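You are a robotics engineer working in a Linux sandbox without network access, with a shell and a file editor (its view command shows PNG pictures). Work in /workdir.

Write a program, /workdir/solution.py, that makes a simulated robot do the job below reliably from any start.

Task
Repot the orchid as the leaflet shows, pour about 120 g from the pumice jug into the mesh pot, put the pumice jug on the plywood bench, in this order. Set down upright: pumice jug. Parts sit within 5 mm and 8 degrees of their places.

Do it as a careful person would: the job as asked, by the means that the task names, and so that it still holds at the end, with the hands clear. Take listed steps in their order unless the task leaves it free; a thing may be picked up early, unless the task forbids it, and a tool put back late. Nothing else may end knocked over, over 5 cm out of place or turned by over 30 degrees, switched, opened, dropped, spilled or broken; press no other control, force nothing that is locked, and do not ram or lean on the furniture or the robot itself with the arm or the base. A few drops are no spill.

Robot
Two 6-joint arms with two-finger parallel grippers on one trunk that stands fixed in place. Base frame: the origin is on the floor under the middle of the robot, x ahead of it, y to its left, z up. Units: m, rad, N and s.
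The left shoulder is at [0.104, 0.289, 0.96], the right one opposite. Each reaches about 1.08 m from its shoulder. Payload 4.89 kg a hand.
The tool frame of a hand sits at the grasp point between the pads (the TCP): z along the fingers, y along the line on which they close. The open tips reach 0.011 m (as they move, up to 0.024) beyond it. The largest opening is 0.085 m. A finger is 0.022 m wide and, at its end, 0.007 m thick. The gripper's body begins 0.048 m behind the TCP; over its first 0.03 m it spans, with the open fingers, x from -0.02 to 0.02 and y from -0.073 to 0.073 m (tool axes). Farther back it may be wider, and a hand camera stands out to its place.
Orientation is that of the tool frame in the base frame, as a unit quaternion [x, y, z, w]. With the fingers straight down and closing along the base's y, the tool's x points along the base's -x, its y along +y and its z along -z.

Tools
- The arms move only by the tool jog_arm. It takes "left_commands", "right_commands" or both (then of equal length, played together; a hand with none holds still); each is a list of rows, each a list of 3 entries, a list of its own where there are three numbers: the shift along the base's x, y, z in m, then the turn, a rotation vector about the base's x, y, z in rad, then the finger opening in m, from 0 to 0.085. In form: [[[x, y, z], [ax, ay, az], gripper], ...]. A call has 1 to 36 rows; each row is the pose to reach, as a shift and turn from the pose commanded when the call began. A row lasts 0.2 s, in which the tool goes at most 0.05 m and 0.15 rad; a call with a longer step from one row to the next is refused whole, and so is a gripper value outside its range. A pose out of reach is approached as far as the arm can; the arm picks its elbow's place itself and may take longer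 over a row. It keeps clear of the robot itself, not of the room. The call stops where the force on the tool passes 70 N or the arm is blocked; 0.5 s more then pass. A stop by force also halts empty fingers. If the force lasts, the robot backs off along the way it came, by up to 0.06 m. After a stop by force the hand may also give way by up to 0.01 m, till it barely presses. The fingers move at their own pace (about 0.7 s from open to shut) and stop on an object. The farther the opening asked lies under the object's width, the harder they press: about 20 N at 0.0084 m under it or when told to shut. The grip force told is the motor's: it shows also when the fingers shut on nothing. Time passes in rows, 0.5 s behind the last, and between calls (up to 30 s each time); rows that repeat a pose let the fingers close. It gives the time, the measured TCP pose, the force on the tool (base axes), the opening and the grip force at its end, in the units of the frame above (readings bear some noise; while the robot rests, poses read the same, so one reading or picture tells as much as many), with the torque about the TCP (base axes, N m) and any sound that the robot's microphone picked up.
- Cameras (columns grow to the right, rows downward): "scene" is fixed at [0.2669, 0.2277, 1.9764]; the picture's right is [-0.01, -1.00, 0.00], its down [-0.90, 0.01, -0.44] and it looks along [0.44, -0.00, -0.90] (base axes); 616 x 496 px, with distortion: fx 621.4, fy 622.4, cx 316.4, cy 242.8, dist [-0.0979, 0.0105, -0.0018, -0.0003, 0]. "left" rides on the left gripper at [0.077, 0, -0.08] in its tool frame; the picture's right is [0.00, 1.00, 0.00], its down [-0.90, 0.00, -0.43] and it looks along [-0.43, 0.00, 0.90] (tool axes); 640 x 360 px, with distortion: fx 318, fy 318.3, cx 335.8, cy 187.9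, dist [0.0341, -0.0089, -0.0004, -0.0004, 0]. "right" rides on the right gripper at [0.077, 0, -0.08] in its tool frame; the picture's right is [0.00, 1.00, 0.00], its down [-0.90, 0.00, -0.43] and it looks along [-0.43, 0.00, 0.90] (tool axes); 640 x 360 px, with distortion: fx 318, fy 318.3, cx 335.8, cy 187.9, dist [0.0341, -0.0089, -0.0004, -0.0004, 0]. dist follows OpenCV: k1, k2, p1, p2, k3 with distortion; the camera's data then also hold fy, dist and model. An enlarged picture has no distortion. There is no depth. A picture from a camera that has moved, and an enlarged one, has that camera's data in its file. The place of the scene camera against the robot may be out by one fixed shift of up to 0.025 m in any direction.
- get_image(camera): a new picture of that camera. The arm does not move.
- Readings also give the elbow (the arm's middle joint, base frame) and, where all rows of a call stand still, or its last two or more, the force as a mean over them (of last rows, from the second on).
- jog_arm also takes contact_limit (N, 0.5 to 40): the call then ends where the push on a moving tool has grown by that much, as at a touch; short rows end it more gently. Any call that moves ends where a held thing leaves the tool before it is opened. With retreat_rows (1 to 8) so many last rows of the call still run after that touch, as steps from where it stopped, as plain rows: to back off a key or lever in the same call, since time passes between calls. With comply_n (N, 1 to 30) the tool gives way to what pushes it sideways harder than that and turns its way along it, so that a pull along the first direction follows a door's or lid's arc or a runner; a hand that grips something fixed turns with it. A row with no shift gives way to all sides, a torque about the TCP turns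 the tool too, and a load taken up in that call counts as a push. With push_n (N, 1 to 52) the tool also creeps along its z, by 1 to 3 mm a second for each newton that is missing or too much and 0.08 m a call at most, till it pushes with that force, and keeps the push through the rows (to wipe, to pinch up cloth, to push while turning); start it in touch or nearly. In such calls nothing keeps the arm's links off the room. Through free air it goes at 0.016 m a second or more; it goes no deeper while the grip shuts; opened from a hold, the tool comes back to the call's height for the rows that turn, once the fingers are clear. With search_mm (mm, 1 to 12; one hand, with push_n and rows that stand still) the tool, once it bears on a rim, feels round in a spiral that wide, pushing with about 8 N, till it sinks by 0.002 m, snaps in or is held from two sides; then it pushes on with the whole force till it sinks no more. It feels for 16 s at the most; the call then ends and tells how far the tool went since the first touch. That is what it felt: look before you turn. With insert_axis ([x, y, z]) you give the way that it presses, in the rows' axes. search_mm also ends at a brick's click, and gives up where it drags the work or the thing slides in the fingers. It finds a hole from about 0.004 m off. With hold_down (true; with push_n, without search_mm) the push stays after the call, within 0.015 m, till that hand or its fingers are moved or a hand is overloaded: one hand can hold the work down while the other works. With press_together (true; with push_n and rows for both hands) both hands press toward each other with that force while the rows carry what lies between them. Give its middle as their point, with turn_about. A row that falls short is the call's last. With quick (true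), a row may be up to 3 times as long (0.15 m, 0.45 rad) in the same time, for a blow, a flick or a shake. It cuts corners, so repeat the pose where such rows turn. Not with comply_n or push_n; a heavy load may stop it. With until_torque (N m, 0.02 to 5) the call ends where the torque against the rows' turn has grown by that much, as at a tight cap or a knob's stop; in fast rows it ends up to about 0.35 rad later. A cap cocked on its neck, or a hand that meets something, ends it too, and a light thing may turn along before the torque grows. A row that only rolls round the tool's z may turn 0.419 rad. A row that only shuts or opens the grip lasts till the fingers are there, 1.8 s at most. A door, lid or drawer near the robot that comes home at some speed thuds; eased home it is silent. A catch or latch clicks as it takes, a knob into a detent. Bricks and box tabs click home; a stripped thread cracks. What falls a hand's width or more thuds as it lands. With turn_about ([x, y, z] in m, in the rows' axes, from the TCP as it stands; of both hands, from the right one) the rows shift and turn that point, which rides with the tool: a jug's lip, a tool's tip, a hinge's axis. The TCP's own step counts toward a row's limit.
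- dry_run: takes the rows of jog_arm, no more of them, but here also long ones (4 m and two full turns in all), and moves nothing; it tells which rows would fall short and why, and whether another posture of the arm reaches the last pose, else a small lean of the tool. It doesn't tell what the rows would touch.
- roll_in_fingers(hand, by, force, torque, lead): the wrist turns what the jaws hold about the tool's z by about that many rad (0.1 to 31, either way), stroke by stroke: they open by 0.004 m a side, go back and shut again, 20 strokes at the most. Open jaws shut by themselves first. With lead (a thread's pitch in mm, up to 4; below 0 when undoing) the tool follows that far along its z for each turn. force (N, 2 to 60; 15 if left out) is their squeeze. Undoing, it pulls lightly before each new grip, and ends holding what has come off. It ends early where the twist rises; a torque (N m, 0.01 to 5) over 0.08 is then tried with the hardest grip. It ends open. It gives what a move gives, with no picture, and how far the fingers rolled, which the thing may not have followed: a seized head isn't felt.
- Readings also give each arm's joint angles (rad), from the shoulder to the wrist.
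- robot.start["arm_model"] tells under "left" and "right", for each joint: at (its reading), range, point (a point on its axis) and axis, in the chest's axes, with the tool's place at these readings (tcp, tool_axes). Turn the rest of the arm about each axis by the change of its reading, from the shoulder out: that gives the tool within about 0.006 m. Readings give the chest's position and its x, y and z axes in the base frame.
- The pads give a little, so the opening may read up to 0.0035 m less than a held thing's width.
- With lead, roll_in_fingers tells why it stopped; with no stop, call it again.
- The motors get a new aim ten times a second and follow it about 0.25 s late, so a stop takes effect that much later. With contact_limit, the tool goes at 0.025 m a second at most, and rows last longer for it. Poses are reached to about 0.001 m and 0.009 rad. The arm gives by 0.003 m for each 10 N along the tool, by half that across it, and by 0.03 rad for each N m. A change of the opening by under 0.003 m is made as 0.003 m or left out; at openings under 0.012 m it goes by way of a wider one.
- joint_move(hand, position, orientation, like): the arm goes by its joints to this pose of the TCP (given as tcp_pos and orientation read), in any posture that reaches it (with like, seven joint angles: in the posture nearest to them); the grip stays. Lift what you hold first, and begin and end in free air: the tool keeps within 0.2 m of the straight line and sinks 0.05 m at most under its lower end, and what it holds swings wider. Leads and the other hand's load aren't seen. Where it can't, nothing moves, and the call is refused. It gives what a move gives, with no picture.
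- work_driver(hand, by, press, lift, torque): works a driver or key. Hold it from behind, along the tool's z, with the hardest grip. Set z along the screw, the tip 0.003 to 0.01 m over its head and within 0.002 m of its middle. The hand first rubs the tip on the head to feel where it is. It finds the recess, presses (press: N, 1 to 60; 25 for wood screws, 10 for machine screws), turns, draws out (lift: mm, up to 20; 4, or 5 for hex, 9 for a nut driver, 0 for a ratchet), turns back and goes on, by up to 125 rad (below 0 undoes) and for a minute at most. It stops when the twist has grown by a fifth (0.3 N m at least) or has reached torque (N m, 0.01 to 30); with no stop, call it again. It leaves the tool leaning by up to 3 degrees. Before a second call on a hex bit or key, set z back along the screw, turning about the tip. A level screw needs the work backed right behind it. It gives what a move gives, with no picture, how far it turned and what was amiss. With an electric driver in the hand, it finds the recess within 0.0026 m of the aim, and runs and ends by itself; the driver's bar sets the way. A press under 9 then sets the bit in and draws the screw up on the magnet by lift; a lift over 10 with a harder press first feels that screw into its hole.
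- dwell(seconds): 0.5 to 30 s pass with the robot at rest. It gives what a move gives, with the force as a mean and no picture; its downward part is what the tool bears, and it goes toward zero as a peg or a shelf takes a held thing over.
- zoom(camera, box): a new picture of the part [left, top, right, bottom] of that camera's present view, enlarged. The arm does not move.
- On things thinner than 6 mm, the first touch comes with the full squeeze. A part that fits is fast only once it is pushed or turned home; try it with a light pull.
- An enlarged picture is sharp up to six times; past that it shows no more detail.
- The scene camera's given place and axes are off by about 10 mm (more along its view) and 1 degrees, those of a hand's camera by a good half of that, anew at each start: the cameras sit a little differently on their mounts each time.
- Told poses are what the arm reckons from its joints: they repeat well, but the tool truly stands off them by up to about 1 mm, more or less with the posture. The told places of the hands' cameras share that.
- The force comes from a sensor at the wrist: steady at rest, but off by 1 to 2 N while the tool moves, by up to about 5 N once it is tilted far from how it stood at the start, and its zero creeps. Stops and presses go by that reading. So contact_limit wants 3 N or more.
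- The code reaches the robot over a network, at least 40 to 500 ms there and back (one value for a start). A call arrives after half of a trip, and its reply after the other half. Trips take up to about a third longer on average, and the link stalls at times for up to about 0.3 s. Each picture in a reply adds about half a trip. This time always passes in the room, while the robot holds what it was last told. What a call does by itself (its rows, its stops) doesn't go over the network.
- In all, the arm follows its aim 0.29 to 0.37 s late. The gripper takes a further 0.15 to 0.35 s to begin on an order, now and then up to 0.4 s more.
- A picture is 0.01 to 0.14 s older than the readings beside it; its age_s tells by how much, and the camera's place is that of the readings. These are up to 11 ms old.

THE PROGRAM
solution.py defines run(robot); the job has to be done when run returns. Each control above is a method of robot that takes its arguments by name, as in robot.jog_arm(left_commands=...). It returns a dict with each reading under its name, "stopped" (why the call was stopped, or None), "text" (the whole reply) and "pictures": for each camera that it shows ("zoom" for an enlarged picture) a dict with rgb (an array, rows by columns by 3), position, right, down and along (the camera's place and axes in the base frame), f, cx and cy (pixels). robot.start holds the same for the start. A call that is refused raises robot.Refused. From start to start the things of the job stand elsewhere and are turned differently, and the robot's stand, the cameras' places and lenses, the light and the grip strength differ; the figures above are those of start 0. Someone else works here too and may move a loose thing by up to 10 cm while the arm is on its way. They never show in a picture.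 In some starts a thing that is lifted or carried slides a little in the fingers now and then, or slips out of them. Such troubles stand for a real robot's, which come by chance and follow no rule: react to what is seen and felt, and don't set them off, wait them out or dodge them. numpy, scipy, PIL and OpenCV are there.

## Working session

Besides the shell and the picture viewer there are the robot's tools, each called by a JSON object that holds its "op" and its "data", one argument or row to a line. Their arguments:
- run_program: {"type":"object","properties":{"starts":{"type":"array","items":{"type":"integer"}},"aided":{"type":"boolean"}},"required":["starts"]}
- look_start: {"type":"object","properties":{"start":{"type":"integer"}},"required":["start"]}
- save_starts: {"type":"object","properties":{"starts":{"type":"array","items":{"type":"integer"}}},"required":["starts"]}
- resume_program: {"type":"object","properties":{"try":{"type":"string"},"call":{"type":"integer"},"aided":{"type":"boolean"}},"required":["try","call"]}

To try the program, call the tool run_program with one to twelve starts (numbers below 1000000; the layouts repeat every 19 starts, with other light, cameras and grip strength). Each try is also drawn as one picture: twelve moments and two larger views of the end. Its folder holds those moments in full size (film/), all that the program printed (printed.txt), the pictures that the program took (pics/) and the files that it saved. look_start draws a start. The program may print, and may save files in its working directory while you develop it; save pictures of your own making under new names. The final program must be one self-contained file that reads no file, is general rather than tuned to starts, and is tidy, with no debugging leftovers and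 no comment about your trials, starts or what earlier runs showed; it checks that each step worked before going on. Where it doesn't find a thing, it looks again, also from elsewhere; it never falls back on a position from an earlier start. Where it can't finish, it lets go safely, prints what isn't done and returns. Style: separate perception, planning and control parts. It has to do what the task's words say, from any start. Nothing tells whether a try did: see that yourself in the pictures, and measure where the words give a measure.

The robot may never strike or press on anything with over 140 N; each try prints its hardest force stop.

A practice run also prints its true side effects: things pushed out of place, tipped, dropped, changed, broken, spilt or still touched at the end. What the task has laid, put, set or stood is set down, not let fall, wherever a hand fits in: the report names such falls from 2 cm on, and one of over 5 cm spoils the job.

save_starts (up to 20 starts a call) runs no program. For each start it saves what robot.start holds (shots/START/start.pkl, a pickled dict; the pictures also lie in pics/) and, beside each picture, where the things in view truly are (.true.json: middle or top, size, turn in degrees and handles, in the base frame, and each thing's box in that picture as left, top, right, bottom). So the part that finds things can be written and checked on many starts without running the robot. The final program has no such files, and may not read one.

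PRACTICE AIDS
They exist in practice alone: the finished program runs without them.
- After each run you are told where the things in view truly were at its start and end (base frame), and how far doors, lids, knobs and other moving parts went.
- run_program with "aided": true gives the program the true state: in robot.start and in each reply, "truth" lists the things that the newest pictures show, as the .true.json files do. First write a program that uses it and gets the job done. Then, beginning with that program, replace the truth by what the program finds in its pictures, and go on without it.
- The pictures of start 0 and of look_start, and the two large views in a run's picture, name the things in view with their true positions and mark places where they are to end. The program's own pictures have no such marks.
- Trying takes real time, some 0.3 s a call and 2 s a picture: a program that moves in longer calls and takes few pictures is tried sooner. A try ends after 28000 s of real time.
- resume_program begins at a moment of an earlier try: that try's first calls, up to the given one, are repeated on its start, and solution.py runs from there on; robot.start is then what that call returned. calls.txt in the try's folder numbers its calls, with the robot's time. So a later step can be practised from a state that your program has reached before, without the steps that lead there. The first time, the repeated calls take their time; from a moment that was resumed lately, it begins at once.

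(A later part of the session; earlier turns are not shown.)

```bash
cd /workdir; cat src/c_perception.py
```

```text
# ======================================================================================
# Perception
# ======================================================================================

@dataclass(frozen=True)
class Looks:
    marks: tuple                  # rows of a colour, whether it shows there (1 or -1), and points
    sides: tuple = ()             # further marks, which move when the thing is turned
    edges: np.ndarray = None      # sharp edges, as dashes
    shaft: tuple = ()             # a round body: radius and height at its lower and upper end
    wobble: float = 0.0           # how far it may lean where it stands
    hidden: float = -1.0          # height up to which it stands in a hole
    enough: float = 0.55          # support with which it counts as seen
    lettered: tuple = ()          # heights between which a rod bears print, which tells its top


def slot_edges(across, along):
    corners = np.array([(across, along, 0), (-across, along, 0), (-across, -along, 0), (across, -along, 0)])
    return chain(*apply(TAG_SLOT @ at(MESH_HEIGHT * Z), corners[[0, 1, 2, 3, 0]]))


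def disc(radius, height):
    return np.vstack([circle(radius, height, 10), circle(radius / 2, height, 5)])


def leaf_margins():
    """Both margins of the orchid's outer leaves, each given by its tip and three bends a side in mm."""
    leaves = np.array([
        ((-94, 23, 254), (-56, 23, 228), (-36, 19, 194), (-24, 11, 147), (-69, 7, 241), (-45, 0, 206), (-22, 0, 135)),
        ((-73, -5, 187), (-50, 5, 174), (-38, 5, 160), (-32, 5, 140), (-59, -10, 179), (-44, -11, 163), (-29, -10, 129)),
        ((81, 7, 235), (59, 12, 209), (45, 14, 188), (29, 11, 146), (53, 3, 226), (33, -1, 197), (21, 0, 147)),
        ((73, -6, 186), (58, 2, 177), (44, 6, 162), (32, 7, 133), (51, -10, 177), (43, -7, 163), (34, -4, 134))])
    curve = np.vander(np.linspace(0.1, 3, 14), 4) @ inv(np.vander(range(4)))
    return curve @ leaves[:, [[0, 1, 2, 3], [0, 4, 5, 6]]] / 1000


LOOKS = {
    COVER: Looks((("blue", 1, disc(0.064, 0.115)), ("blue", -1, circle(0.086, 0.115, 12))),
                 edges=ring(COVER_RIM, COVER_HEIGHT, 80)),
    RISER: Looks(
        (("grey", 1, np.vstack([circle(0.045, 0.02, 18), circle(0.003, 0.02, 6)])),
         ("wood", 1, np.vstack([circle(0.06, 0.02, 12), circle(0.03, 0.02, 13)]))),
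        edges=np.vstack([ring(0.047, 0.02, 36), ring(0.043, 0.02, 36), ring(0.047, 0, 24)] + [
            apply(turn(Z, spoke), chain((0.012, y, 0.02), (0.04, y, 0.02), step=0.007))
            for spoke in range(0, 360, 60) for y in (0.0015, -0.0015)])),
    MESH: Looks(
        (("dark", 1, disc(0.052, 0.105)), ("dark", -1, circle(0.078, 0.105, 14)),
         ("blue", -1, disc(0.05, 0.105))),
        edges=np.vstack([ring(MESH_RIM, 0.105, 44), ring(0.0604, 0.105, 28),
                         slot_edges(0.0045, 0.0135), slot_edges(0.0025, 0.011)]
                        + [ring(radius, 0.105, 12, spot(CANE_TUBE)) for radius in (0.0073, 0.0048)]
                        + [ring(radius, 0.105, 12, spot(GAUGE_TUBE)) for radius in (0.0098, 0.0075)])),
    CONE: Looks((("green", 1, np.vstack([disc(0.02, 0.004), line(0.01 * Z, 0.046 * Z, 0.007)])),
                 ("green", -1, circle(0.031, 0, 14))),
                edges=np.vstack([ring(0.024, 0.0035, 40), ring(0.005, 0.048, 16)])),
    ORCHID: Looks((("green", 1, line(0.085 * Z, 0.2 * Z, 0.01)),),
                  (("green", 1, leaf_margins().mean(1)[:, 2::2].reshape(-1, 3)),),
                  np.vstack([dashes(margin) for leaf in leaf_margins() for margin in leaf]), wobble=2),
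    CANE: Looks((("green", 1, line(0.04 * Z, 0.197 * Z, 0.008)),
                 ("green", -1, np.vstack([circle(0.018, z, 6) for z in (0.06, 0.12, 0.18)]))),
                edges=np.vstack([ring(0.0035, z, 10) for z in (0, 0.2)]), shaft=((0.0035, 0), (0.0035, 0.2)),
                wobble=2, hidden=0.035, enough=0.72),
    GAUGE: Looks((("wood", -1, line(0.035 * Z, 0.075 * Z, 0.004)),),
                 edges=np.vstack([ring(0.006, z, 10) for z in (0, 0.066, 0.075, 0.084)]),
                 shaft=((0.006, 0), (0.006, 0.085)), wobble=1.5, hidden=0.03),
    TAG: Looks((("yellow", 1, line(0.04 * Z, 0.087 * Z, 0.004)),),
               (("yellow", 1, np.vstack([line((0, y, 0.04), (0, y, 0.087), 0.008) for y in (-0.007, 0.007)])),),
               chain((0, -0.009, 0), (0, -0.009, 0.09), (0, 0.009, 0.09), (0, 0.009, 0), (0, -0.009, 0),
                     step=0.003), wobble=1.5, hidden=0.032, enough=0.68),
    JUG: Looks(
        (("grey", 1, np.vstack([disc(0.03, 0.03), disc(0.03, 0.06)])),
         ("grey", -1, np.vstack([circle(0.06, 0, 14), circle(0.055, 0.125, 14)]))),
        (("grey", 1, line((0.05, 0, 0.103), (0.072, 0, 0.098), 0.004)),
         ("grey", -1, np.array([(0.07, -0.02, 0.1), (0.07, 0.02, 0.1), (0.088, -0.012, 0.1), (0.088, 0.012, 0.1)]))),
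        np.vstack([ring(JUG_RIM, JUG_HEIGHT, 40), ring(0.04, JUG_HEIGHT, 40), ring(0.039, 0, 24)] + [
            chain((0.047, y, 0.103), (0.066, y, 0.102), (0.073, y, 0.097), step=0.004)
            for y in (-0.0055, 0.0055)]), ((0.039, 0.002), (0.0425, 0.12))),
}


def rod_marks(colour, radius, low, high):
    """The colour along a rod, and none of it round the rod or beyond its ends."""
    beside = [circle(radius + 0.012, z, 4) for z in np.linspace(low, high, 4)]
    return ((colour, 1, line(low * Z, high * Z, (high - low) / 14)),
            (colour, -1, np.vstack(beside + [np.outer((low - 0.012, high + 0.012) * 2, Z)])))


# Things that have fallen over: the tilt at which they come to rest, and their looks then.
FALLEN = {
    MESH: (82, Looks(
        (("dark", 1, np.vstack([circle(0.03, z, 5) for z in (0.01, 0.04, 0.07, 0.095)])),
         ("dark", -1, np.vstack([circle(0.1, 0.09, 8), circle(0.085, 0.02, 8), disc(0.02, -0.045)]))),
        edges=np.vstack([LOOKS[MESH].edges, ring(0.047, 0, 24)]), shaft=((0.047, 0), (0.0625, 0.098)), enough=0.4)),
    CONE: (110, Looks(
        (("green", 1, np.vstack([disc(0.018, 0.002), line(0.01 * Z, 0.044 * Z, 0.005)])),
         ("green", -1, np.vstack([circle(0.036, 0, 8), circle(0.028, 0.045, 8), disc(0.004, 0.062)]))),
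        edges=np.vstack([ring(0.024, 0, 24), ring(0.024, 0.004, 24), ring(0.005, 0.048, 10)]),
        shaft=((0.0115, 0.015), (0.0115, 0.035)), enough=0.5)),
    ORCHID: (90, Looks(
        (("rough", 1, np.vstack([circle(0.022, z, 6) for z in (0.014, 0.04, 0.066)])),
         ("rough", -1, np.vstack([circle(0.045, 0.02, 6), circle(0.045, 0.055, 6), circle(0.012, -0.016, 5)])),
         ("green", 1, np.vstack([line((x, 0, 0.088), (x, 0, 0.15), 0.013) for x in (-0.02, 0, 0.02)])),
         ("green", -1, np.vstack([circle(0.012, 0.055, 6), circle(0.044, 0.098, 6)]))),
        edges=np.vstack([LOOKS[ORCHID].edges] + [apply(turn(Z, side), chain(
            (0.024, 0, 0.08), (0.029, 0, 0.09), (0.03, 0, 0.1), (0.028, 0, 0.113), (0.023, 0, 0.123), step=0.002))
            for side in (0, 180)]), shaft=((0.028, 0.015), (0.028, 0.07)), enough=0.3)),
    CANE: (90, replace(LOOKS[CANE], marks=rod_marks("green", 0.0035, 0.004, 0.196), hidden=-1, enough=0.6)),
    GAUGE: (90, replace(LOOKS[GAUGE], marks=rod_marks("grey", 0.006, 0.004, 0.085), hidden=-1,
                        lettered=(0.064, 0.084))),
    TAG: (90, replace(LOOKS[TAG], marks=rod_marks("yellow", 0.009, 0.004, 0.086), hidden=-1,
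                      lettered=(0.06, 0.08))),
}
JUG_TOP = Looks((), edges=np.vstack([ring(radius, JUG_HEIGHT, 60) for radius in (JUG_RIM, 0.04)]))
JUG_SIDE = Looks((), shaft=LOOKS[JUG].shaft, edges=np.vstack([
    ring(JUG_RIM, JUG_HEIGHT, 30), ring(0.039, 0, 20),
    chain((0.045, 0, 0.032), (0.062, 0, 0.0385), (0.0675, 0, 0.045), (0.0685, 0, 0.075)),
    chain((0.045, 0, 0.02), (0.068, 0, 0.029), (0.0775, 0, 0.038), (0.0795, 0, 0.05), (0.0795, 0, 0.075))]))


def finger_corners(tool, opening):
    """The corners of four convex pieces that cover the fingers."""
    pad = ((-0.001, 0.001), (0.008, 0.001), (0.015, -0.02), (0.015, -0.04), (-0.001, -0.04))
    link = ((-0.001, -0.036), (0.022, -0.034), (0.036, -0.05), (0.036, -0.06), (-0.01, -0.06))
    return [apply(tool, np.array([(x, side * (opening / 2 + y), finger_tip(opening) + z)
                                  for x in (-width, width) for y, z in piece]))
            for side in (1, -1) for piece, width in ((pad, 0.012), (link, 0.018))]


def plays(spread=0.0, rise=0.0, tilt=0.0, yaw=0.0):
    """How far a pose may be off: its shift and turn along and about the three axes."""
    return np.array([spread, spread, rise, *np.radians([tilt, tilt, yaw])])


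class Camera:
    """What is learnt about a camera: the error of its mount, and the colour that wood has in it."""

    def __init__(self):
        self.mount, self.wood = np.eye(4), np.log([190.0, 162.0, 125.0])


class View:
    """A picture, with the corners of the fingers that may show in it."""

    def __init__(self, picture, camera, fingers=()):
        self.camera, self.fingers, self.maps = camera, fingers, {}
        self.light = np.log(np.float32(picture["rgb"]) + 8)
        self.size = np.array(self.light.shape[1::-1])
        self.told = rigid(picture["position"], Rotation.from_matrix(
            np.column_stack([picture[axis] for axis in ("right", "down", "along")])).as_rotvec())
        self.focal = np.array([picture["f"], picture.get("fy", picture["f"])])
        self.centre = np.array([picture["cx"], picture["cy"]])
        self.lens = picture.get("dist", np.zeros(5))

    @property
    def pose(self):
        return self.told @ self.camera.mount

    def project(self, points):
        inverse = inv(self.pose)
        local = inverse[:3, :3] @ points.reshape(-1, 3).T + inverse[:3, 3:]
        x, y = np.clip(local[:2] / np.maximum(local[2], 1e-3), -1.5, 1.5)
        k1, k2, p1, p2, _ = self.lens
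        r2 = x * x + y * y
        gain = 1 + r2 * (k1 + r2 * k2) + 2 * (p1 * y + p2 * x)
        pixels = np.array([x * gain + p2 * r2, y * gain + p1 * r2]) * self.focal[:, None] + self.centre[:, None]
        return pixels.T.reshape(*points.shape[:-1], 2)

    def scale(self, points):
        """Pixels to the metre at the points."""
        return self.focal[0] / np.maximum(apply(inv(self.pose), points)[..., 2], 0.02)

    def box(self, points):
        """The part of the picture that takes in the points."""
        pixels = self.project(points)
        half = self.size * np.clip(((np.ptp(pixels, axis=0) + 36) / self.size).max(), 1 / 5, 1) / 2
        middle = np.clip((pixels.min(0) + pixels.max(0)) / 2, half, self.size - half)
        return np.r_[middle - half, middle + half].astype(int).tolist()

    @cached_property
    def clear(self):
        """One where the picture shows something other than the fingers."""
        mask = np.pad(np.ones(self.size[::-1] - 6, np.float32), 3)
        for corners in self.fingers:
            cv2.fillConvexPoly(mask, cv2.convexHull(np.int32(self.project(corners))), 0)
        return mask

    @cached_property
    def tones(self):
        """The picture with the colour given back that its bright parts have lost."""
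        smooth = cv2.GaussianBlur(self.light, (0, 0), 0.7)
        grey = smooth.mean(-1, keepdims=True)
        return np.float32(grey + (smooth - grey) / np.interp(np.exp(grey), (150, 210, 245), (1, 0.8, 0.48)))

    @cached_property
    def glaring(self):
        """Where the picture has the cream colour of wood that is too bright for the camera."""
        red, green, blue = cv2.split(np.exp(cv2.GaussianBlur(self.light, (0, 0), 0.7)))
        return (red > 255) & (green - blue > 34) & (blue > 165)

    @cached_property
    def roughness(self):
        """How much the brightness varies over a few pixels."""
        light = cv2.GaussianBlur(self.light.mean(-1), (0, 0), 0.7)
        return cv2.GaussianBlur(abs(light - cv2.GaussianBlur(light, (0, 0), 2.5)), (0, 0), 2)

    def colour(self, name, blur):
        """From 1 where the picture has that colour to -1 where it has not."""
        if (name, blur) not in self.maps:
            red, green, blue = cv2.split((self.tones - np.float32(self.camera.wood)) * ~self.glaring[..., None])
            warm, verdant, bright = red - blue, green - red, (red + green + blue) / 3
            margins = {"wood": (warm + 0.16, 0.4 - warm, 0.13 - verdant, verdant + 0.15, bright + 1.2),
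                       "grey": (-0.15 - warm, warm + 0.45, 0.2 - verdant, (bright + 0.9) / 4),
                       "dark": ((-0.5 - bright) / 4,),
                       "blue": (-0.6 - warm, blue - green - 0.3),
                       "green": (verdant - 0.19, green - blue + 0.08),
                       "rough": (2 * (self.roughness - 0.045),),
                       "yellow": (green - blue - 0.45, 0.12 - verdant, verdant + 0.2)}[name]
            shown = np.clip(np.min(margins, 0) / 0.04, -1, 1) * self.clear
            self.maps[name, blur] = cv2.GaussianBlur(shown, (0, 0), blur)
        return self.maps[name, blur]

    def grain(self, blur):
        """The direction across edges as a complex number of twice its angle, near 1 for clear ones."""
        if blur not in self.maps:
            smooth = cv2.GaussianBlur(self.light, (0, 0), max(0.7, blur / 2))
            slope = cv2.Sobel(smooth, cv2.CV_32F, 1, 0) + 1j * cv2.Sobel(smooth, cv2.CV_32F, 0, 1)
            grain = (slope ** 2).sum(-1)
            grain *= self.clear / (np.sqrt(abs(grain)) + 1e-6) / (np.sqrt(abs(grain)) + 0.4 / blur ** 0.5)
            self.maps[blur] = cv2.GaussianBlur(grain.real, (0, 0), blur) + 1j * cv2.GaussianBlur(grain.imag, (0, 0), blur)
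        return self.maps[blur]

    def trace(self, strokes, reach):
        """Where the picture's edges pass the strokes: pixels, their normals, and which were found."""
        start, end = np.moveaxis(self.project(strokes), 1, 0)
        along = (end - start) / np.maximum(norm(end - start, axis=1, keepdims=True), 1e-9)
        across = along[:, ::-1] * [1, -1]
        reach = max(1.5, reach * np.median(self.scale(strokes[:, 0])))
        ways = np.arange(-reach - 1, reach + 1.1, 0.5)
        pixels = (start + ways[:, None, None] * across) + np.arange(-2, 3)[:, None, None, None] * along
        smooth = cv2.GaussianBlur(self.light, (0, 0), 0.7)
        profile = np.mean([cv2.remap(smooth, np.float32(band), None, cv2.INTER_CUBIC) for band in pixels], 0)
        step = norm(profile[2:] - profile[:-2], axis=-1)
        peak, each = step[1:-1].argmax(0) + 1, np.arange(len(strokes))
        before, top, after = step[peak - 1, each], step[peak, each], step[peak + 1, each]
        way = ways[peak + 1] + 0.25 * (before - after) / np.minimum(before - 2 * top + after, -1e-6)
        found = (top > np.maximum(np.maximum(before, after), 0.03)) & (pick(self.clear, start) > 0.5)
        return start + way[:, None] * across, across, found


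def pick(image, pixels):
    """The image's values at the pixels, and zero outside it."""
    return map_coordinates(image, [pixels[..., 1], pixels[..., 0]], order=1)


def outline(looks, poses, view):
    """The edges that a thing at each of the poses shows to a view, as strokes in the base frame."""
    shapes = [(poses, looks.edges)]
    if looks.shaft:
        low, high = (radius * X + height * Z for radius, height in looks.shaft)
        x, y, _ = spot(inv(poses) @ view.pose).T
        for side in (1, -1):
            flank = np.arctan2(y, x) + side * np.arccos(np.minimum(1, low[0] / np.hypot(x, y)))
            shapes.append((poses @ rigids(np.outer(flank, np.r_[0, 0, 0, Z])), chain(low, high, step=norm(high - low) / 20)))
    points = [apply(frames, strokes[strokes[:, 0, 2] > looks.hidden].reshape(-1, 3)) for frames, strokes in shapes]
    return np.hstack(points).reshape(len(poses), -1, 2, 3)


def blur_for(view, pose, width):
    """A width at the thing in pixels, in steps of half an octave so that the maps can be kept."""
    return float(2 ** (np.round(2 * np.log2(max(0.7, width * view.scale(spot(pose))))) / 2))


def colour_score(looks, views, poses, width):
    """How well the colours agree with a thing at each pose, from -1 to 1; the worst mark counts most."""
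    scores = []
    for name, sign, points in looks.marks + looks.sides:
        agreed, shown = 0, 0.5
        for view in views:
            pixels = view.project(apply(poses, points))
            agreed += sign * pick(view.colour(name, blur_for(view, poses[len(poses) // 2], width)), pixels).mean(-1)
            shown += pick(view.clear, pixels).mean(-1)
        scores.append(agreed / shown)
    return (np.min(scores, 0) + np.mean(scores, 0)) / 2 if scores else np.zeros(len(poses))


def edge_score(looks, views, poses, width):
    """How well the pictures' edges agree with a thing at each pose, from -1 to 1."""
    scores = []
    for view in views:
        start, end = np.moveaxis(view.project(outline(looks, poses, view)), 2, 0)
        along = (end - start) @ [1, 1j] + 1e-9
        grain = pick(view.grain(blur_for(view, poses[0], width)), start)
        scores.append(-(grain * (along.conj() / abs(along)) ** 2).real.mean(-1))
    return np.mean(scores, 0)


def match(looks, views, poses, width):
    return colour_score(looks, views, poses, width) / 4 + edge_score(looks, views, poses, width)


def misses(view, strokes, traced):
    """How far the strokes lie from the edges that were traced for them, in units of the noise."""
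    pixels, across, found = traced
    noise = np.maximum(0.4, 0.0004 * view.scale(strokes[:, 0]))
    return (np.sum((view.project(strokes[:, 0]) - pixels) * across, 1) / noise)[found]


def fit(looks, views, guess, play, pivot=np.eye(4)):
    """A thing's pose near the guess, and the share of its features that the views bear out.

    The play counts in the frame of the pivot, which is given in the frame of the thing."""
    random = np.random.default_rng(0)
    posed = lambda changes: guess @ pivot @ rigids(changes * play) @ inv(pivot)
    best = np.zeros((1, 6))
    for shrink, width in ((1, 0.002), (0.5, 0.002), (0.3, 0.0014), (0.15, 0.001), (0.08, 0.0007), (0.04, 0.0007)):
        tries = np.vstack([best, random.choice(best, 500) + shrink * random.normal(size=(500, 6))])
        scores = match(looks, views, posed(tries), width) - 0.002 * np.sum(tries ** 2, 1)
        best = tries[np.argsort(-scores)[:20]]
    change = best[0]
    strokes = lambda change: [outline(looks, posed(change[None]), view)[0] for view in views]
    errors = lambda change: np.concatenate(list(map(misses, views, strokes(change), traces)))

    def costs(change):
        error = errors(change)
        return np.r_[np.sign(error) * np.sqrt(np.log1p(error ** 2) * 30 / max(len(error), 1)), change]

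    for reach in (0.0012, 0.0008):
        traces = [view.trace(shape, reach) for view, shape in zip(views, strokes(change))]
        change = least_squares(costs, change, xtol=1e-3, ftol=1e-3).x
    shown = sum(pick(view.clear, view.project(shape[:, 0])).sum() for view, shape in zip(views, strokes(change)))
    return posed(change[None])[0], np.sum(abs(errors(change)) < 1.5) / max(shown, 20)


def in_batches(score, looks, views, poses, width=0.003):
    """Scores of many poses, worked out a few at a time to save memory."""
    batches = np.array_split(poses, 1 + len(poses) // 500)
    return np.concatenate([score(looks, views, batch, width) for batch in batches])


def turned(poses, angles):
    return (poses[..., None, :, :] @ np.array([turn(Z, angle) for angle in angles])).reshape(-1, 4, 4)


def around(middle, radius, step=0.006):
    """A level grid of places to search."""
    ways = np.arange(-radius, radius + 0.001, min(step, radius / 4))
    return np.array([middle + (x, y, 0) for x in ways for y in ways])


def find(looks, period, views, places):
    """The likeliest pose of a thing that stands upright near one of the places, and its support."""
    poses = rigids(np.c_[places, 0 * places])
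    for score, count in ((colour_score, 1200), (match, 120)):
        if len(poses) > count:
            poses = poses[np.argsort(-in_batches(score, replace(looks, sides=()), views, poses))[:count]]
    poses = turned(poses, range(0, period, 15))
    scores, found = in_batches(match, looks, views, poses), []
    for _ in range(4 if len(places) > 1000 else 2):
        pose = poses[scores.argmax()]
        scores[(norm(spot(poses) - spot(pose), axis=1) < 0.02) & (poses[:, :3, 0] @ pose[:3, 0] > 0)] = -1
        for spread in (0.005, 0.003):
            turns = turned(at([*spot(pose)[:2], places[0, 2]]), range(0, period, 2))
            pose, support = fit(looks, views, turns[match(looks, views, turns, 0.0014).argmax()],
                                plays(spread, 0.001, looks.wobble, 3))
        found.append((match(looks, views, pose[None], 0.001)[0], pose, support))
    for view in views:
        view.maps.clear()
    return max(found, key=lambda row: row[0])[1:]


def find_fallen(part, views, places):
    """The likeliest pose of a thing that lies or leans with its middle over one of the places, and its support."""
    (rest, looks), random = FALLEN[part], np.random.default_rng(0)
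    middle = part.height / 2 * Z
    corners = part.surface[ConvexHull(part.surface).vertices]

    def posed(rows):
        """Poses from rows of x and y, the height of the lowest point, and three Euler angles."""
        poses = rigids(np.c_[rows[:, :3], Rotation.from_euler("ZYZ", rows[:, 3:], degrees=True).as_rotvec()])
        poses = poses @ at(-middle)
        poses[:, 2, 3] = np.maximum(rows[:, 2], places[0, 2]) - (poses[:, 2, :3] @ corners.T).min(1)
        return poses

    count = np.clip(8 * len(places), 4000, 80000)
    rows = np.c_[random.choice(places, count), random.uniform(0, 360, (count, 3))]
    rows[:, 4] = rest
    rows[::3, 4] = random.uniform(10, 130, len(rows[::3]))
    rows[::6, 2] += random.uniform(0, 0.04, len(rows[::6]))
    scores = np.concatenate([in_batches(colour_score, looks, views, posed(some), 0.005)
                             for some in np.array_split(rows, 20)])
    steps = np.array([0.008, 0.008, 0.004, 10, 6, 30])
    for score, keep, width, shrink in ((colour_score, 300, 0.004, 1), (match, 100, 0.003, 0.5),
                                       (match, 30, 0.002, 0.3), (match, 10, 0.001, 0.15)):
        rows = rows[np.argsort(-scores)[:keep]]
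        for _ in range(5):
            tries = rows + shrink * steps * random.normal(size=(2000 // keep, keep, 6))
            tries[0] = rows
            scores = in_batches(score, looks, views, posed(tries.reshape(-1, 6)), width).reshape(-1, keep)
            rows, scores = tries[scores.argmax(0), range(keep)], scores.max(0)
    pose = posed(rows)[scores.argmax()]
    if looks.lettered:
        letters = line(*np.outer(looks.lettered, Z), 0.002)
        pose = max(pose, end_for_end(part, pose), key=lambda pose: sum(
            pick(view.roughness, view.project(apply(pose, letters))).mean() for view in views))
    for view in views:
        view.maps.clear()
    return fit(looks, views, pose, plays(0.002, 0.002, 2, 5), at(middle))


def bare(looks, **changes):
    """The looks of a thing away from the bench, where only its edges can be relied on."""
    return replace(looks, marks=(), sides=(), **changes)


def held_pose(part, view, tool, held):
    """Where a thing sits in the tool frame: the pads let it slide and swing, but only along them."""
    up = held[:3, 2] * [1, 0, 1]
    pads = rigid(0.015 * Z, np.arctan2(up[0], up[2]) * Y)
    play = np.r_[0.0015, 0.0007, 0.004, np.radians([1, 2.5, 1])]
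    pose, support = fit(bare(LOOKS[part], hidden=-1), [view], tool @ held, play, inv(held) @ pads)
    return inv(tool) @ pose, support


def hanging_pose(view, tool, held):
    """Where the jug hangs in the tool frame, from a view of its side; its handle lies between the pads."""
    pose, support = fit(JUG_SIDE, [view], tool @ held, np.r_[0.005, 0.005, 0.005, np.radians([0, 7, 0])],
                        at(HANDLE_CORNER))
    seen, eye = inv(tool) @ pose, apply(inv(tool), spot(view.pose))
    sight = eye - apply(seen, JUG_HEIGHT / 2 * Z)
    return at(-sight * seen[1, 3] / sight[1]) @ seen, support


def calibrate(camera, sightings, places, doubt=0.02):
    """Corrects the camera's mount from views of things with a rim, and gives their better places.

    The doubt is how far the places given may be out."""
    parts = list(dict.fromkeys(part for part, _ in sightings))
    tops = {part: part.height * Z for part in parts}
    leeway = np.r_[np.full(6, 0.02), np.full(3 * len(parts), doubt)]
    for spread in (0.009, 0.004, 0.002):
        seen = []
        for part, view in sightings:
            pose, support = fit(LOOKS[part], [view], places[part], plays(spread, spread, yaw=3))
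            if support > 0.45:
                seen.append((parts.index(part), view.told, apply(inv(view.pose) @ pose, tops[part])))

        def errors(values):
            mount, middles = rigid(values[:3], values[3:6]), values[6:].reshape(-1, 3)
            pairs = [(apply(inv(told @ mount), middles[k]), local) for k, told, local in seen]
            return np.r_[np.ravel([(*(a[:2] / a[2] - b[:2] / b[2]) / 0.001, (a[2] / b[2] - 1) / 0.01)
                                   for a, b in pairs]), (values - start) / leeway]

        start = np.r_[np.zeros(6), np.ravel([apply(places[part], tops[part]) for part in parts])]
        values = least_squares(errors, start, loss="soft_l1", x_scale=0.001).x
        camera.mount = rigid(values[:3], values[3:6])
        places = {part: at(middle - tops[part], yaw_of(places[part]))
                  for part, middle in zip(parts, values[6:].reshape(-1, 3))}
    if len(seen) < 2:
        raise Failed("the cover pot's rim is not to be seen")
    return places


def survey_bench(views, height, places):
    """The bench's front edge, left edge and top, and points on whatever else may stand on it.

    Space is free where any view sees wood through it, but what bears something up is a wooden rack."""
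    xs, ys, zs = np.arange(0.3, 1.3, 0.012), np.arange(-0.5, 0.8, 0.012), height + np.arange(0, 0.26, 0.012)
    cells = np.stack(np.meshgrid(xs, ys, zs, indexing="ij"), -1)
    wood, explained = np.zeros((2, *cells.shape[:3]), bool)
    other = np.zeros(wood.shape)
    for view in views:
        pixels, eye = view.project(cells), spot(view.pose)
        depth = np.zeros(view.size[::-1], np.float32)
        for part, pose in places.items():
            points = apply(pose, part.surface)
            shape = cv2.fillConvexPoly(0 * depth, cv2.convexHull(np.int32(view.project(points))),
                                       norm(points - eye, axis=1).max() + 0.01)
            depth = np.maximum(depth, cv2.dilate(shape, np.ones((9, 9))))
        shown = pick(view.colour("wood", 1.0), pixels)
        wood |= shown > 0.3
        other += shown < -0.3
        explained |= pick(depth, pixels) > norm(cells - eye, axis=-1)
    top = cv2.morphologyEx(np.uint8(wood[..., 0]), cv2.MORPH_OPEN, np.ones((3, 3))) > 0
    front = np.percentile(xs[top.argmax(0)][top.any(0)], 30)
    left = np.percentile(ys[::-1][top[:, ::-1].argmax(1)][top.any(1)], 70)
    unknown = ~wood & ~explained
    on_racks = unknown & (other >= 3) & (zs < height + 0.07)
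    racks = np.logical_or.accumulate(on_racks[..., ::-1], axis=2)[..., ::-1]
    solid = np.logical_and.accumulate(unknown | racks, axis=2)
    solid &= (cells > (front + 0.04, -np.inf, height)).all(-1) & (cells[..., 1] < left - 0.03)
    return np.array([front, left, height]), cells[solid]


def balance(camera, views):
    """Learns the colour that wood has in the camera, from views of the bench."""
    for _ in range(3):
        samples = [view.tones[(view.colour("wood", 1.0) > 0.5) & ~view.glaring] for view in views]
        camera.wood = np.median(np.vstack(samples), 0)
        for view in views:
            view.maps.clear()


def pumice_level(views, jugs):
    """The mean height of the pumice in the jug, from views into it while it leans different ways.

    The views may be out by some centimetres, so each is set right by the jug's rim."""
    shifts = np.array([at(place) for place in around(np.zeros(3), 0.024, 0.002)])
    shift = shifts[sum(edge_score(JUG_TOP, [view], shifts @ jug, 0.002) for view, jug in zip(views, jugs)).argmax()]
    across = np.arange(-0.033, 0.0331, 0.0006)
    heights = np.arange(0.005, JUG_HEIGHT, 0.001)
    cells = np.stack(np.meshgrid(across, across, heights), -1)
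    layers = []
    for view, jug in zip(views, jugs):
        pose, support = fit(JUG_TOP, [view], shift @ jug, plays(0.002, 0.015))
        if support < 0.4:
            raise Failed("the jug's rim is not to be seen")
        light = view.light.mean(-1)
        layers.append(pick(cv2.GaussianBlur(light, (0, 0), 0.8) - cv2.GaussianBlur(light, (0, 0), 6),
                           view.project(apply(pose, cells))))
    pooled = lambda values: cv2.GaussianBlur(values, (0, 0), 4)
    mismatch = pooled(np.var(layers, 0)) / (pooled(np.mean(np.square(layers), 0)) + 1e-4)
    inside = norm(cells[:, :, 0, :2], axis=-1) < 0.03
    found = np.sort(heights[mismatch.argmin(-1)][inside])
    return found[len(found) // 10:-len(found) // 10].mean()
```

```bash
cd /workdir; cat src/d_planning.py src/e_control.py
```

```text
# ======================================================================================
# Planning
# ======================================================================================

FAR = 0.03
TRUNK = 0.2
SHOULDERS = np.array([0.18, 0.55, 0.93])
ARM_RADIUS = 0.044
OVERHANG = 0.06
STEEPEST, ROCK = 98, 40
ROCKING = ROCK * np.interp(range(23), (0, 5, 6, 16, 17, 22), (0, 1, 1, -1, -1, 0))


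@lru_cache(maxsize=None)
def hand_spheres(opening):
    """Rows of (x, y, z, radius) in the tool frame that cover the gripper and its camera."""
    half = opening / 2
    tip = finger_tip(opening)
    swing = 0.8 * (1 - opening / 0.085) - 0.12
    knuckle = (0.0306 + 0.0317 * np.cos(swing), -0.0835 + 0.0317 * np.sin(swing))
    joint = (half + 0.0255, tip - 0.051)
    bars = (((half + 0.0035, tip - 0.0035), (half + 0.0035, tip - 0.0035), 0.0075, 0.0035),
            ((half + 0.0035, tip - 0.0035), (half + 0.0035, tip - 0.0035), 0.0, 0.0035),
            ((half + 0.0055, tip - 0.012), (half + 0.0065, tip - 0.036), 0.005, 0.0055),
            ((half + 0.015, tip - 0.046), joint, 0.007, 0.007),
            (joint, knuckle, 0.007, 0.007),
            ((half + 0.0075, tip - 0.0445), (0.0132, -0.0775), 0.013, 0.0065))
    rows = {(x, side * y, z, radius) for start, end, offset, radius in bars
            for y, z in line(start, end, 0.013) for x in (offset, -offset) for side in (1, -1)}
    body = [(0, y, -0.068, 0.02) for y in (-0.015, 0.015)]
    body += [(0, 0, -z, 0.041) for z in np.arange(0.1, 0.22, 0.025)]
    body += [(0.083, 0, -0.092, 0.021), (0.052, 0, -0.1, 0.016), (-0.044, 0, -0.095, 0.021)]
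    return np.array(sorted(rows) + body)


class Kinematics:
    """Closed-form postures of one arm, elbow up; the right arm mirrors the left."""

    def __init__(self, start, side):
        model = start["arm_model"][side]
        point, axis = np.array(model["point"]), np.array(model["axis"])
        self.base = np.array(start["chest position"]) + point[0]
        self.mirror = np.array([1, 1 if side == "left" else -1, 1])
        self.limits = np.delete(np.array(model["range"]), 2, axis=0)
        across = axis[1]
        self.upper, self.lower = (norm(np.cross(point[b] - point[a], across))
                                  for a, b in ((1, 3), (3, 4)))
        self.offset = abs((point[5] - point[0]) @ across)
        self.wrist = abs((point[6] - point[4]) @ axis[5])
        self.hand = abs((np.array(model["tcp"]) - point[5]) @ axis[6])

    def solve(self, poses):
        """Joint angles, spare reach (negative: none) and spheres on the arm, for each pose."""
        tool_x, tool_z = poses[..., :3, 0] * self.mirror, poses[..., :3, 2] * self.mirror
        centre = (spot(poses) - self.base) * self.mirror - self.hand * tool_z
        aside = np.clip(self.offset / norm(centre[..., :2], axis=-1), 0, 1)
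        swing = np.arctan2(centre[..., 1], centre[..., 0]) + np.arcsin(aside)
        out = np.stack([np.cos(swing), np.sin(swing), 0 * swing], -1)
        across = np.cross(Z, out)
        dot = lambda a, b: np.sum(a * b, -1)
        pitch = np.arctan2(dot(tool_z, out), -tool_z[..., 2])
        link = out * np.cos(pitch)[..., None] + Z * np.sin(pitch)[..., None]
        wrist = centre - self.wrist * link + self.offset * across
        span = norm(wrist, axis=-1)
        bend = np.arccos(np.clip((span ** 2 - self.upper ** 2 - self.lower ** 2)
                                 / (2 * self.upper * self.lower), -1, 1))
        raised = np.arctan2(dot(wrist, out), wrist[..., 2]) - np.arctan2(
            self.lower * np.sin(bend), self.upper + self.lower * np.cos(bend))
        side = np.arcsin(np.clip(dot(tool_z, across), -1, 1))
        roll = np.arctan2(dot(np.cross(link, tool_x), tool_z), -dot(link, tool_x))
        joints = np.stack([-swing, raised, bend, raised + bend + pitch, np.pi / 2 + side, roll], -1)
        slack = np.minimum(joints - self.limits[:, 0], self.limits[:, 1] - joints).min(-1)
        spare = np.min([self.upper + self.lower - 0.004 - span, (slack - 0.05) / 5,
                        (1.15 - abs(side)) / 5, (raised + 0.5) / 5], axis=0)
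        elbow = self.upper * (out * np.sin(raised)[..., None] + Z * np.cos(raised)[..., None])
        balls = [centre - 0.02 * tool_z] + [centre - way * link for way in (-0.012, 0.05, 0.112)]
        balls += [wrist + way * across for way in (-0.12, -0.075, -0.03, 0.02)]
        balls += [wrist + share * (elbow - wrist) for share in np.linspace(0.1, 1, 9)]
        return joints, spare, np.stack(balls, -2) * self.mirror + self.base


class Space:
    """What stands in the way: surface points, the bench top and the robot's own body."""

    def __init__(self, arm, bench, clouds, give=0.0):
        self.arm, self.bench, self.give = arm, bench, give      # the latter: how far things may be brushed
        self.tree = cKDTree(np.vstack(clouds))

    def gaps(self, points, radii, bench=True):
        gap = self.tree.query(points, distance_upper_bound=FAR + np.max(radii))[0] - radii + self.give
        if bench:
            below = np.maximum(points[..., 2] - self.bench[2], 0)
            before = np.maximum(self.bench[0] - points[..., 0], 0)
            beside = self.bench[1] + OVERHANG - points[..., 1]
            gap = np.minimum(gap, np.minimum(np.hypot(below, before), beside) - radii)
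        return np.minimum(gap.min(-1), FAR)

    def clearance(self, poses, opening, load=None):
        """Least distance of the hand, the arm and a load from everything else, for each pose."""
        hand = hand_spheres(opening)
        points, arm = apply(poses, hand[:, :3]), self.arm.solve(poses)[2]
        gap = np.minimum(self.gaps(points, hand[:, 3]), self.gaps(arm, ARM_RADIUS))
        bulk = points[..., -10:, None, :] - arm[..., None, 7:13, :]
        gap = np.minimum(gap, norm(bulk, axis=-1).min((-1, -2)) - 0.095)
        body = np.minimum(norm(arm[..., :2], axis=-1) - TRUNK, norm(np.maximum(abs(arm) - SHOULDERS, 0), axis=-1))
        gap = np.minimum(gap, body[..., :12].min(-1) - ARM_RADIUS)
        if load is not None:
            gap = np.minimum(gap, self.gaps(apply(poses, load), 0.004))
        return gap

    def strain(self, paths):
        """Cost of reaching along each path: infinite where the arm cannot follow it."""
        joints, spare, _ = self.arm.solve(paths)
        jump = abs(np.diff(joints, axis=-2)).max((-1, -2), initial=0)
        least = spare.min(-1)
        return np.where((least < 0) | (jump > 1), np.inf, np.maximum(0, 1 - least / 0.03) ** 2)

    def price(self, paths, opening, least=0.001):
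        """Cost of short ways close to things: their strain, and more the tighter they are."""
        cost = self.strain(paths)
        able = np.isfinite(cost)
        if able.any():
            gap = self.clearance(paths[able], opening).min(-1)
            cost[able] += np.where(gap < least, np.inf, 4 * np.maximum(0, 1 - gap / 0.015) ** 2)
        return cost

    def attitude(self, pose):
        """A tool orientation as its swing from straight down and its yaw, unwound as the wrist is."""
        axis = np.cross(-Z, pose[:3, 2])
        swing = axis / max(norm(axis), 1e-9) * np.arccos(np.clip(-pose[2, 2], -1, 1))
        facing = bearing(spot(pose) - self.arm.base)
        middle = facing + np.degrees(self.arm.solve(pose)[0][5]) * self.arm.mirror[1]
        return np.r_[swing, middle + wrap(yaw_of(rigid(rotvec=-swing) @ pose @ DOWN) - middle)]

    def path(self, stops, attitudes, pivot):
        """Poses that take the pivot, a point in the tool frame, straight from stop to stop."""
        rows = np.c_[stops, attitudes]
        scale = np.array([0.015] * 3 + [0.08] * 3 + [4.5])
        rows = np.vstack([np.linspace(a, b, 1 + max(1, int(norm((b - a) / scale))), endpoint=False)
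                          for a, b in zip(rows, rows[1:])] + [rows[-1]])
        poses = np.tile(np.eye(4), (len(rows), 1, 1))
        poses[:, :3, :3] = (Rotation.from_rotvec(rows[:, 3:6]) * Rotation.from_rotvec(
            np.radians(rows[:, 6:]) * Z)).as_matrix() @ DOWN[:3, :3]
        poses[:, :3, 3] = rows[:, :3] - poses[:, :3, :3] @ pivot
        return poses

    def route(self, start, end, opening, load=None, pivot=np.zeros(3)):
        """The cheapest of a family of paths that go up, across and down; None if all are blocked."""
        a, b = apply(start, pivot), apply(end, pivot)
        first, last = self.attitude(start), self.attitude(end)
        ends = self.clearance(np.array([start, end]), opening, load)
        aside = toward(bearing(b - a) + 90)
        options = [(norm(b - a), 0, np.array([a, a, (a + b) / 2, b, b]))]
        for rise, pull, bow, share in product((0, 0.03, 0.06, 0.1, 0.15, 0.2, 0.27), (0, 0.05, 0.12, 0.22),
                                              (0, 0.06, -0.06, 0.13, -0.13), (0, 0.4)):
            top = max(a[2], b[2]) + rise
            up, over = [np.r_[p[:2], top] - pull * toward(bearing(p - self.arm.base)) for p in (a, b)]
            stops = np.array([a, up, (up + over) / 2 + bow * aside, over, b])
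            length = norm(np.diff(stops, axis=0), axis=1).sum()
            options.append((length + 0.1 * share + abs(bow), share, stops))
        best, cheapest = None, np.inf
        for length, share, stops in sorted(options, key=lambda option: option[0]):
            if length >= cheapest:
                break
            poses = self.path(stops, [first + (last - first) * part
                                      for part in (0, share, 0.5, 1 - share, 1)], pivot)
            if not np.isfinite(self.strain(poses[3:])):
                continue
            away = [norm(spot(poses) + poses[:, :3, :3] @ pivot - stop, axis=1) for stop in (a, b)]
            wish = np.min([np.full(len(poses), FAR)] + [gap + way / 2 for gap, way in zip(ends, away)], 0)
            gap = self.clearance(poses, opening, load)
            cost = length + 40 * np.maximum(0, wish - gap).max()
            if (gap > np.minimum(wish - 0.002, 0.008)).all() and cost < cheapest:
                best, cheapest = poses, cost
        return best


def viewpoints(space, blockers, camera, target, distance, heading, slant, spin=0, used=()):
    """Tool poses that aim the hand's camera at target, the nearest to the wish first.

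    The camera looks toward heading, slant away from straight down, and is rolled by spin.
    It keeps out of line with the camera places already used, so that the views add to each other."""
    overhead = turn(Z, -90) @ DOWN
    changes = np.array(list(product((0, 20, -20, 45, -45, 80, -80, 110, -110), (0, 10, -10, 20, 30),
                                    (0, 40, -40, 90, -90), (0, 0.05))))
    eyes = np.array([at(target, heading + swing) @ turn(Y, -slant - tip)
                     @ at((distance + back) * Z, spin + roll) @ overhead
                     for swing, tip, roll, back in changes])
    tools = eyes @ inv(camera)
    sight = target + (spot(eyes) - target)[:, None] * np.linspace(0.1, 1, 19)[:, None]
    cost = (abs(changes) @ [1 / 40, 1 / 15, 1 / 90, 8] + space.price(tools[:, None], 0.085, 0.02)
            + 6 * (1 - blockers.gaps(sight, 0.0, bench=False) / FAR))
    for eye in used:
        cost += 12 * np.maximum(0, np.cos(2 * np.radians(heading + changes[:, 0] - bearing(target - eye))))
    return [tools[k] for k in np.argsort(cost)[:8] if np.isfinite(cost[k])]


@dataclass
class Transfer:
    """Tool poses for moving a thing: in to the grip, up, down into its place, and away."""
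    part: Part
    held: np.ndarray      # the thing in the tool frame
    goal: np.ndarray
    approach: np.ndarray
    lift: np.ndarray
    entry: np.ndarray
    retreat: np.ndarray

    def undone(self):
        """The transfer that takes the thing back to where it stood."""
        return replace(self, goal=self.lift[0] @ self.held, entry=self.lift[::-1], retreat=self.approach[::-1])

    def regripped(self, held):
        """The transfer for a thing that sits in the hand otherwise than planned."""
        change = self.held @ inv(held)
        return Transfer(self.part, held, self.goal, *(
            path @ change for path in (self.approach, self.lift, self.entry, self.retreat)))


def leaning(poses, moves, axis, angles):
    """Paths on which poses move straight by a vector, while they lean about their own origin."""
    shares = np.linspace(0, 1, 7)
    paths = np.array([turn(axis, angle) for angle in np.interp(shares, (0, 1), angles)])
    paths = paths @ poses[..., None, :, :]
    paths[..., :3, 3] = spot(poses)[..., None, :] + moves[..., None, :] * shares[:, None]
    return paths


def plan_end(space, part, pose, height, opening):
    """For each turn and grasp of a thing at pose: the cost, the hand's way out, and its way up."""
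    turns = np.array([turn(Z, angle) for angle in range(0, 360, part.period)])
    tools = turns[:, None] @ np.array([grasp.tool for grasp in part.grasps])
    backs = np.array([grasp.back for grasp in part.grasps]) @ (pose @ turns)[:, :3, :3].transpose(0, 2, 1)
    axis = toward(bearing(space.arm.base - spot(pose)) + 90)
    itself = Space(space.arm, space.bench, [apply(pose, part.surface)])
    best = np.full(tools.shape[:2], np.inf)
    outs, ups = np.zeros((2, *best.shape, 7, 4, 4))
    for lean in part.leans:
        up = leaning(pose, height * Z, axis, lean) @ tools[:, :, None]
        out = leaning(up[:, :, 0], backs, axis, (0, lean[1] - lean[0]))
        cost = space.price(out, opening) + space.price(up, part.held[1]) + sum(lean) / 8
        able = np.isfinite(cost)
        if able.any():
            cost[able] += np.where(itself.clearance(out[able], opening).min(-1) < -0.004, np.inf, 0)
        better = cost < best
        best[better], outs[better], ups[better] = cost[better], out[better], up[better]
    return best, outs, ups


def plan_transfers(space, part, pose, goals):
    """Yields ways to move a thing to one of the (pose, cost) goals, the cheapest first."""
    taking, approaches, lifts = plan_end(space, part, pose, part.lift, part.opening)
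    taking += [grasp.cost for grasp in part.grasps]
    able = np.flatnonzero(np.isfinite(taking).any(0))
    taken, found = replace(part, grasps=[part.grasps[k] for k in able]), []
    for goal, extra in goals if len(able) else ():
        placing, retreats, entries = plan_end(space, taken, goal, part.entry, part.release)
        for first, (last, column) in product(range(len(taking)), np.argwhere(np.isfinite(placing))):
            k, spin = able[column], (last - first) * part.period
            swing = abs(wrap(yaw_of(goal) + spin - yaw_of(pose)))
            found.append((taking[first, k] + placing[last, column] + extra + swing / 300, first, k,
                          goal @ turn(Z, spin), entries[last, column], retreats[last, column]))
    offered = Counter()
    for cost, first, k, goal, up, out in sorted(found, key=lambda row: row[0]):
        offered[k] += 1
        if np.isfinite(cost) and offered[k] <= 3:
            yield Transfer(part, inv(turn(Z, first * part.period) @ part.grasps[k].tool), goal,
                           approaches[first, k][::-1], lifts[first, k], up[::-1], out)


def load_points(part, held):
    """A sparse cover of a held thing, in the tool frame."""
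    _, first = np.unique(np.round(part.surface / 0.012), axis=0, return_index=True)
    return apply(held, part.surface[first])


def free_places(space, part, cover):
    """Places with room all round on the bench in front of the cover pot, each with a cost for tightness."""
    places = np.array([[space.bench[0] + x, cover[1, 3] + y, space.bench[2]]
                       for x in (0.09, 0.115, 0.14, 0.18, 0.22) for y in np.arange(-0.32, 0.05, 0.03)])
    room = space.tree.query(places + 0.02 * Z)[0] - np.percentile(norm(part.surface[:, :2], axis=1), 75)
    return [(place, 40 * max(0, 0.05 - gap)) for place, gap in zip(places, room) if gap > 0.03]


def bench_goals(space, part, seat, yaws):
    """Goals for standing a thing on the bench, where it is within easy reach."""
    near = np.array([space.bench[0] + 0.15, seat[1, 3] - 0.1, space.bench[2]])
    places = sorted(free_places(space, part, seat), key=lambda pair: pair[1] + 3 * norm(pair[0] - near))
    return [(at(place - part.surface[:, 2].min() * Z, yaw), cost) for place, cost in places[:3]
            for yaw in (yaws if part.period == 360 else yaws[:1])]


def detours(space, part, pose, seat):
    """Goals on the way for a thing that cannot be taken to its seat in one go."""
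    if part == MESH:
        yield [(seat @ turn(Z, angle), abs(angle) / 100) for angle in (30, -30, 60, -60, 100, -100)]
    if part not in RODS:
        yield bench_goals(space, part, seat, yaw_of(pose) + np.array([0, 50, -50]))


def tipped(pot, tilt, roll):
    """The jug tipped over the gap in front of the orchid, and rolled about its own axis."""
    lip = spot(pot) + [-0.046, -0.004, MESH_HEIGHT + np.interp(tilt, (45, 65, 85), (0.045, 0.028, 0.012))]
    return at(lip) @ turn(Y, tilt) @ at([-JUG_RIM, 0, -JUG_HEIGHT]) @ turn(Z, roll)


def pouring_roll(space, pot, tool):
    """The cost of a whole pour with the tool at that place on the jug, and the best mean roll for it."""
    rolls = np.arange(150, 211, 10)
    stages = [(45, 0), (60, 0), (80, 0), (80, ROCK), (STEEPEST, ROCK), (STEEPEST, 0), (STEEPEST, -ROCK), (80, -ROCK)]
    jugs = np.array([[tipped(pot, tilt, roll + rock) for tilt, rock in stages] for roll in rolls])
    return min(zip(space.price(jugs @ tool, 0.012) + abs(rolls - 180) / 20, rolls))


def pouring_jug(space, pot):
    """The jug with those grasps of its handle with which the arm can go through a pour."""
    grasps = [replace(grasp, cost=pouring_roll(space, pot, grasp.tool)[0]) for grasp in JUG_BY_HANDLE.grasps]
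    if all(np.isinf(grasp.cost) for grasp in grasps):
        raise Failed("there is no room to pour")
    return replace(JUG_BY_HANDLE, grasps=[grasp for grasp in grasps if np.isfinite(grasp.cost)])


def taking_cost(space, part, pose):
    return np.min(plan_end(space, part, pose, part.lift, part.opening)[0] + [grasp.cost for grasp in part.grasps])


def jug_stations(space, jug, cover):
    """Poses of the jug in which its handle can be taken for pouring, the best first."""
    stations = []
    for (place, cost), aside in product(free_places(space, jug, cover), (-40, -20, 0, 20, 40)):
        station = at(place, bearing(space.arm.base - place) + aside)
        stations.append((station, cost + abs(aside) / 80 + taking_cost(space, jug, station)))
    return sorted((station for station in stations if np.isfinite(station[1])), key=lambda pair: pair[1])[:8]


def pouring_tilts(level, missing):
    """The tilts for a round of pouring: a full jug is eased in, and the last grams come a few at a time."""
    count = round(np.interp(missing, (5, 9, 17, 26, 60, 120), (1, 2, 3, 3.6, 6, 9.4)))
    tilt = np.interp(level - missing / 2 / GRAMS_A_METRE, (0.012, 0.03), (96.5, 93))
    return np.minimum(tilt, np.interp(level, (0.045, 0.07), (93, 87), left=tilt) + 2 * np.arange(count))


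def levelled(space, plan, held):
    """The transfer for a jug that has swung in the hand: it comes down as nearly upright as there is room for."""
    middle = at(apply(held, JUG_HEIGHT / 2 * Z))
    for share in (0, 1 / 3, 2 / 3, 1):
        way = plan.regripped(middle @ rigid(rotvec=share * rotvec(held, plan.held)) @ inv(middle) @ held)
        if np.isfinite(space.price(np.array([way.entry, way.retreat]), plan.part.release)).all():
            break
    return replace(way, held=held)


def swayed(jug, angle):
    """The jug leant to one side, about the grip on its handle."""
    return jug @ at(HANDLE_CORNER) @ turn(X, angle) @ at(-HANDLE_CORNER)


# ======================================================================================
# Control
# ======================================================================================

class Arm:
    """One arm with its gripper and camera. Rows count from the pose last commanded, so that is kept."""

    def __init__(self, robot, side):
        self.robot, self.side, self.reading = robot, side, robot.start
        self.aim, self.opening = self.pose(), 0.085
        self.kinematics, self.camera = Kinematics(robot.start, side), Camera()
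        self.finder = View(robot.start["pictures"][side], self.camera)
        self.lens = inv(self.pose()) @ self.finder.told

    def pose(self):
        swing = Rotation.from_quat(self.reading[f"{self.side}_orientation"]).as_rotvec()
        return rigid(self.reading[f"{self.side}_tcp_pos"], swing)

    def width(self):
        return self.reading[f"{self.side}_grip_width"]

    def holds(self, part):
        return self.opening == part.squeeze and part.held[0] <= self.width() <= part.held[1]

    def play(self, poses, **options):
        """One row for each pose; False if the arm was stopped or fell short."""
        for first in range(0, len(poses), 36):
            batch = poses[first:first + 36]
            rows = [[(spot(pose) - spot(self.aim)).tolist(), rotvec(self.aim, pose).tolist(),
                     self.opening] for pose in batch]
            try:
                self.reading = self.robot.jog_arm(**{f"{self.side}_commands": rows}, **options)
            except self.robot.Refused as refusal:
                raise Failed(f"a move was refused: {refusal}") from refusal
            self.aim = batch[-1]
            if self.reading["stopped"] or norm(spot(self.pose()) - spot(self.aim)) > 0.006:
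                self.aim = self.pose()
                return False
        return True

    def follow(self, poses, step=0.04, angle=4.8, **options):
        return self.play(resample([self.aim, *poses], step, angle) + [poses[-1]], **options)

    def travel(self, poses, angle=4.8):
        """Follows poses through free air."""
        if not self.follow(poses, angle=angle):
            raise Failed(f"the arm did not get through ({self.reading['stopped'] or 'it fell short'})")

    def feel(self, poses, step=0.005):
        """Follows poses slowly; False if it touched something on the way."""
        return self.follow(poses, step, contact_limit=4)

    def grip(self, opening):
        self.opening = opening
        self.play([self.aim] * 3)

    def picture(self, points=None):
        """A picture from the hand's camera, enlarged to the points if there are any."""
        if points is None:
            picture = self.robot.get_image(camera=self.side)["pictures"][self.side]
        else:
            self.finder.told = self.pose() @ self.lens
            picture = self.robot.zoom(camera=self.side, box=self.finder.box(points))["pictures"]["zoom"]
        return View(picture, self.camera, finger_corners(self.pose(), self.width()))
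```

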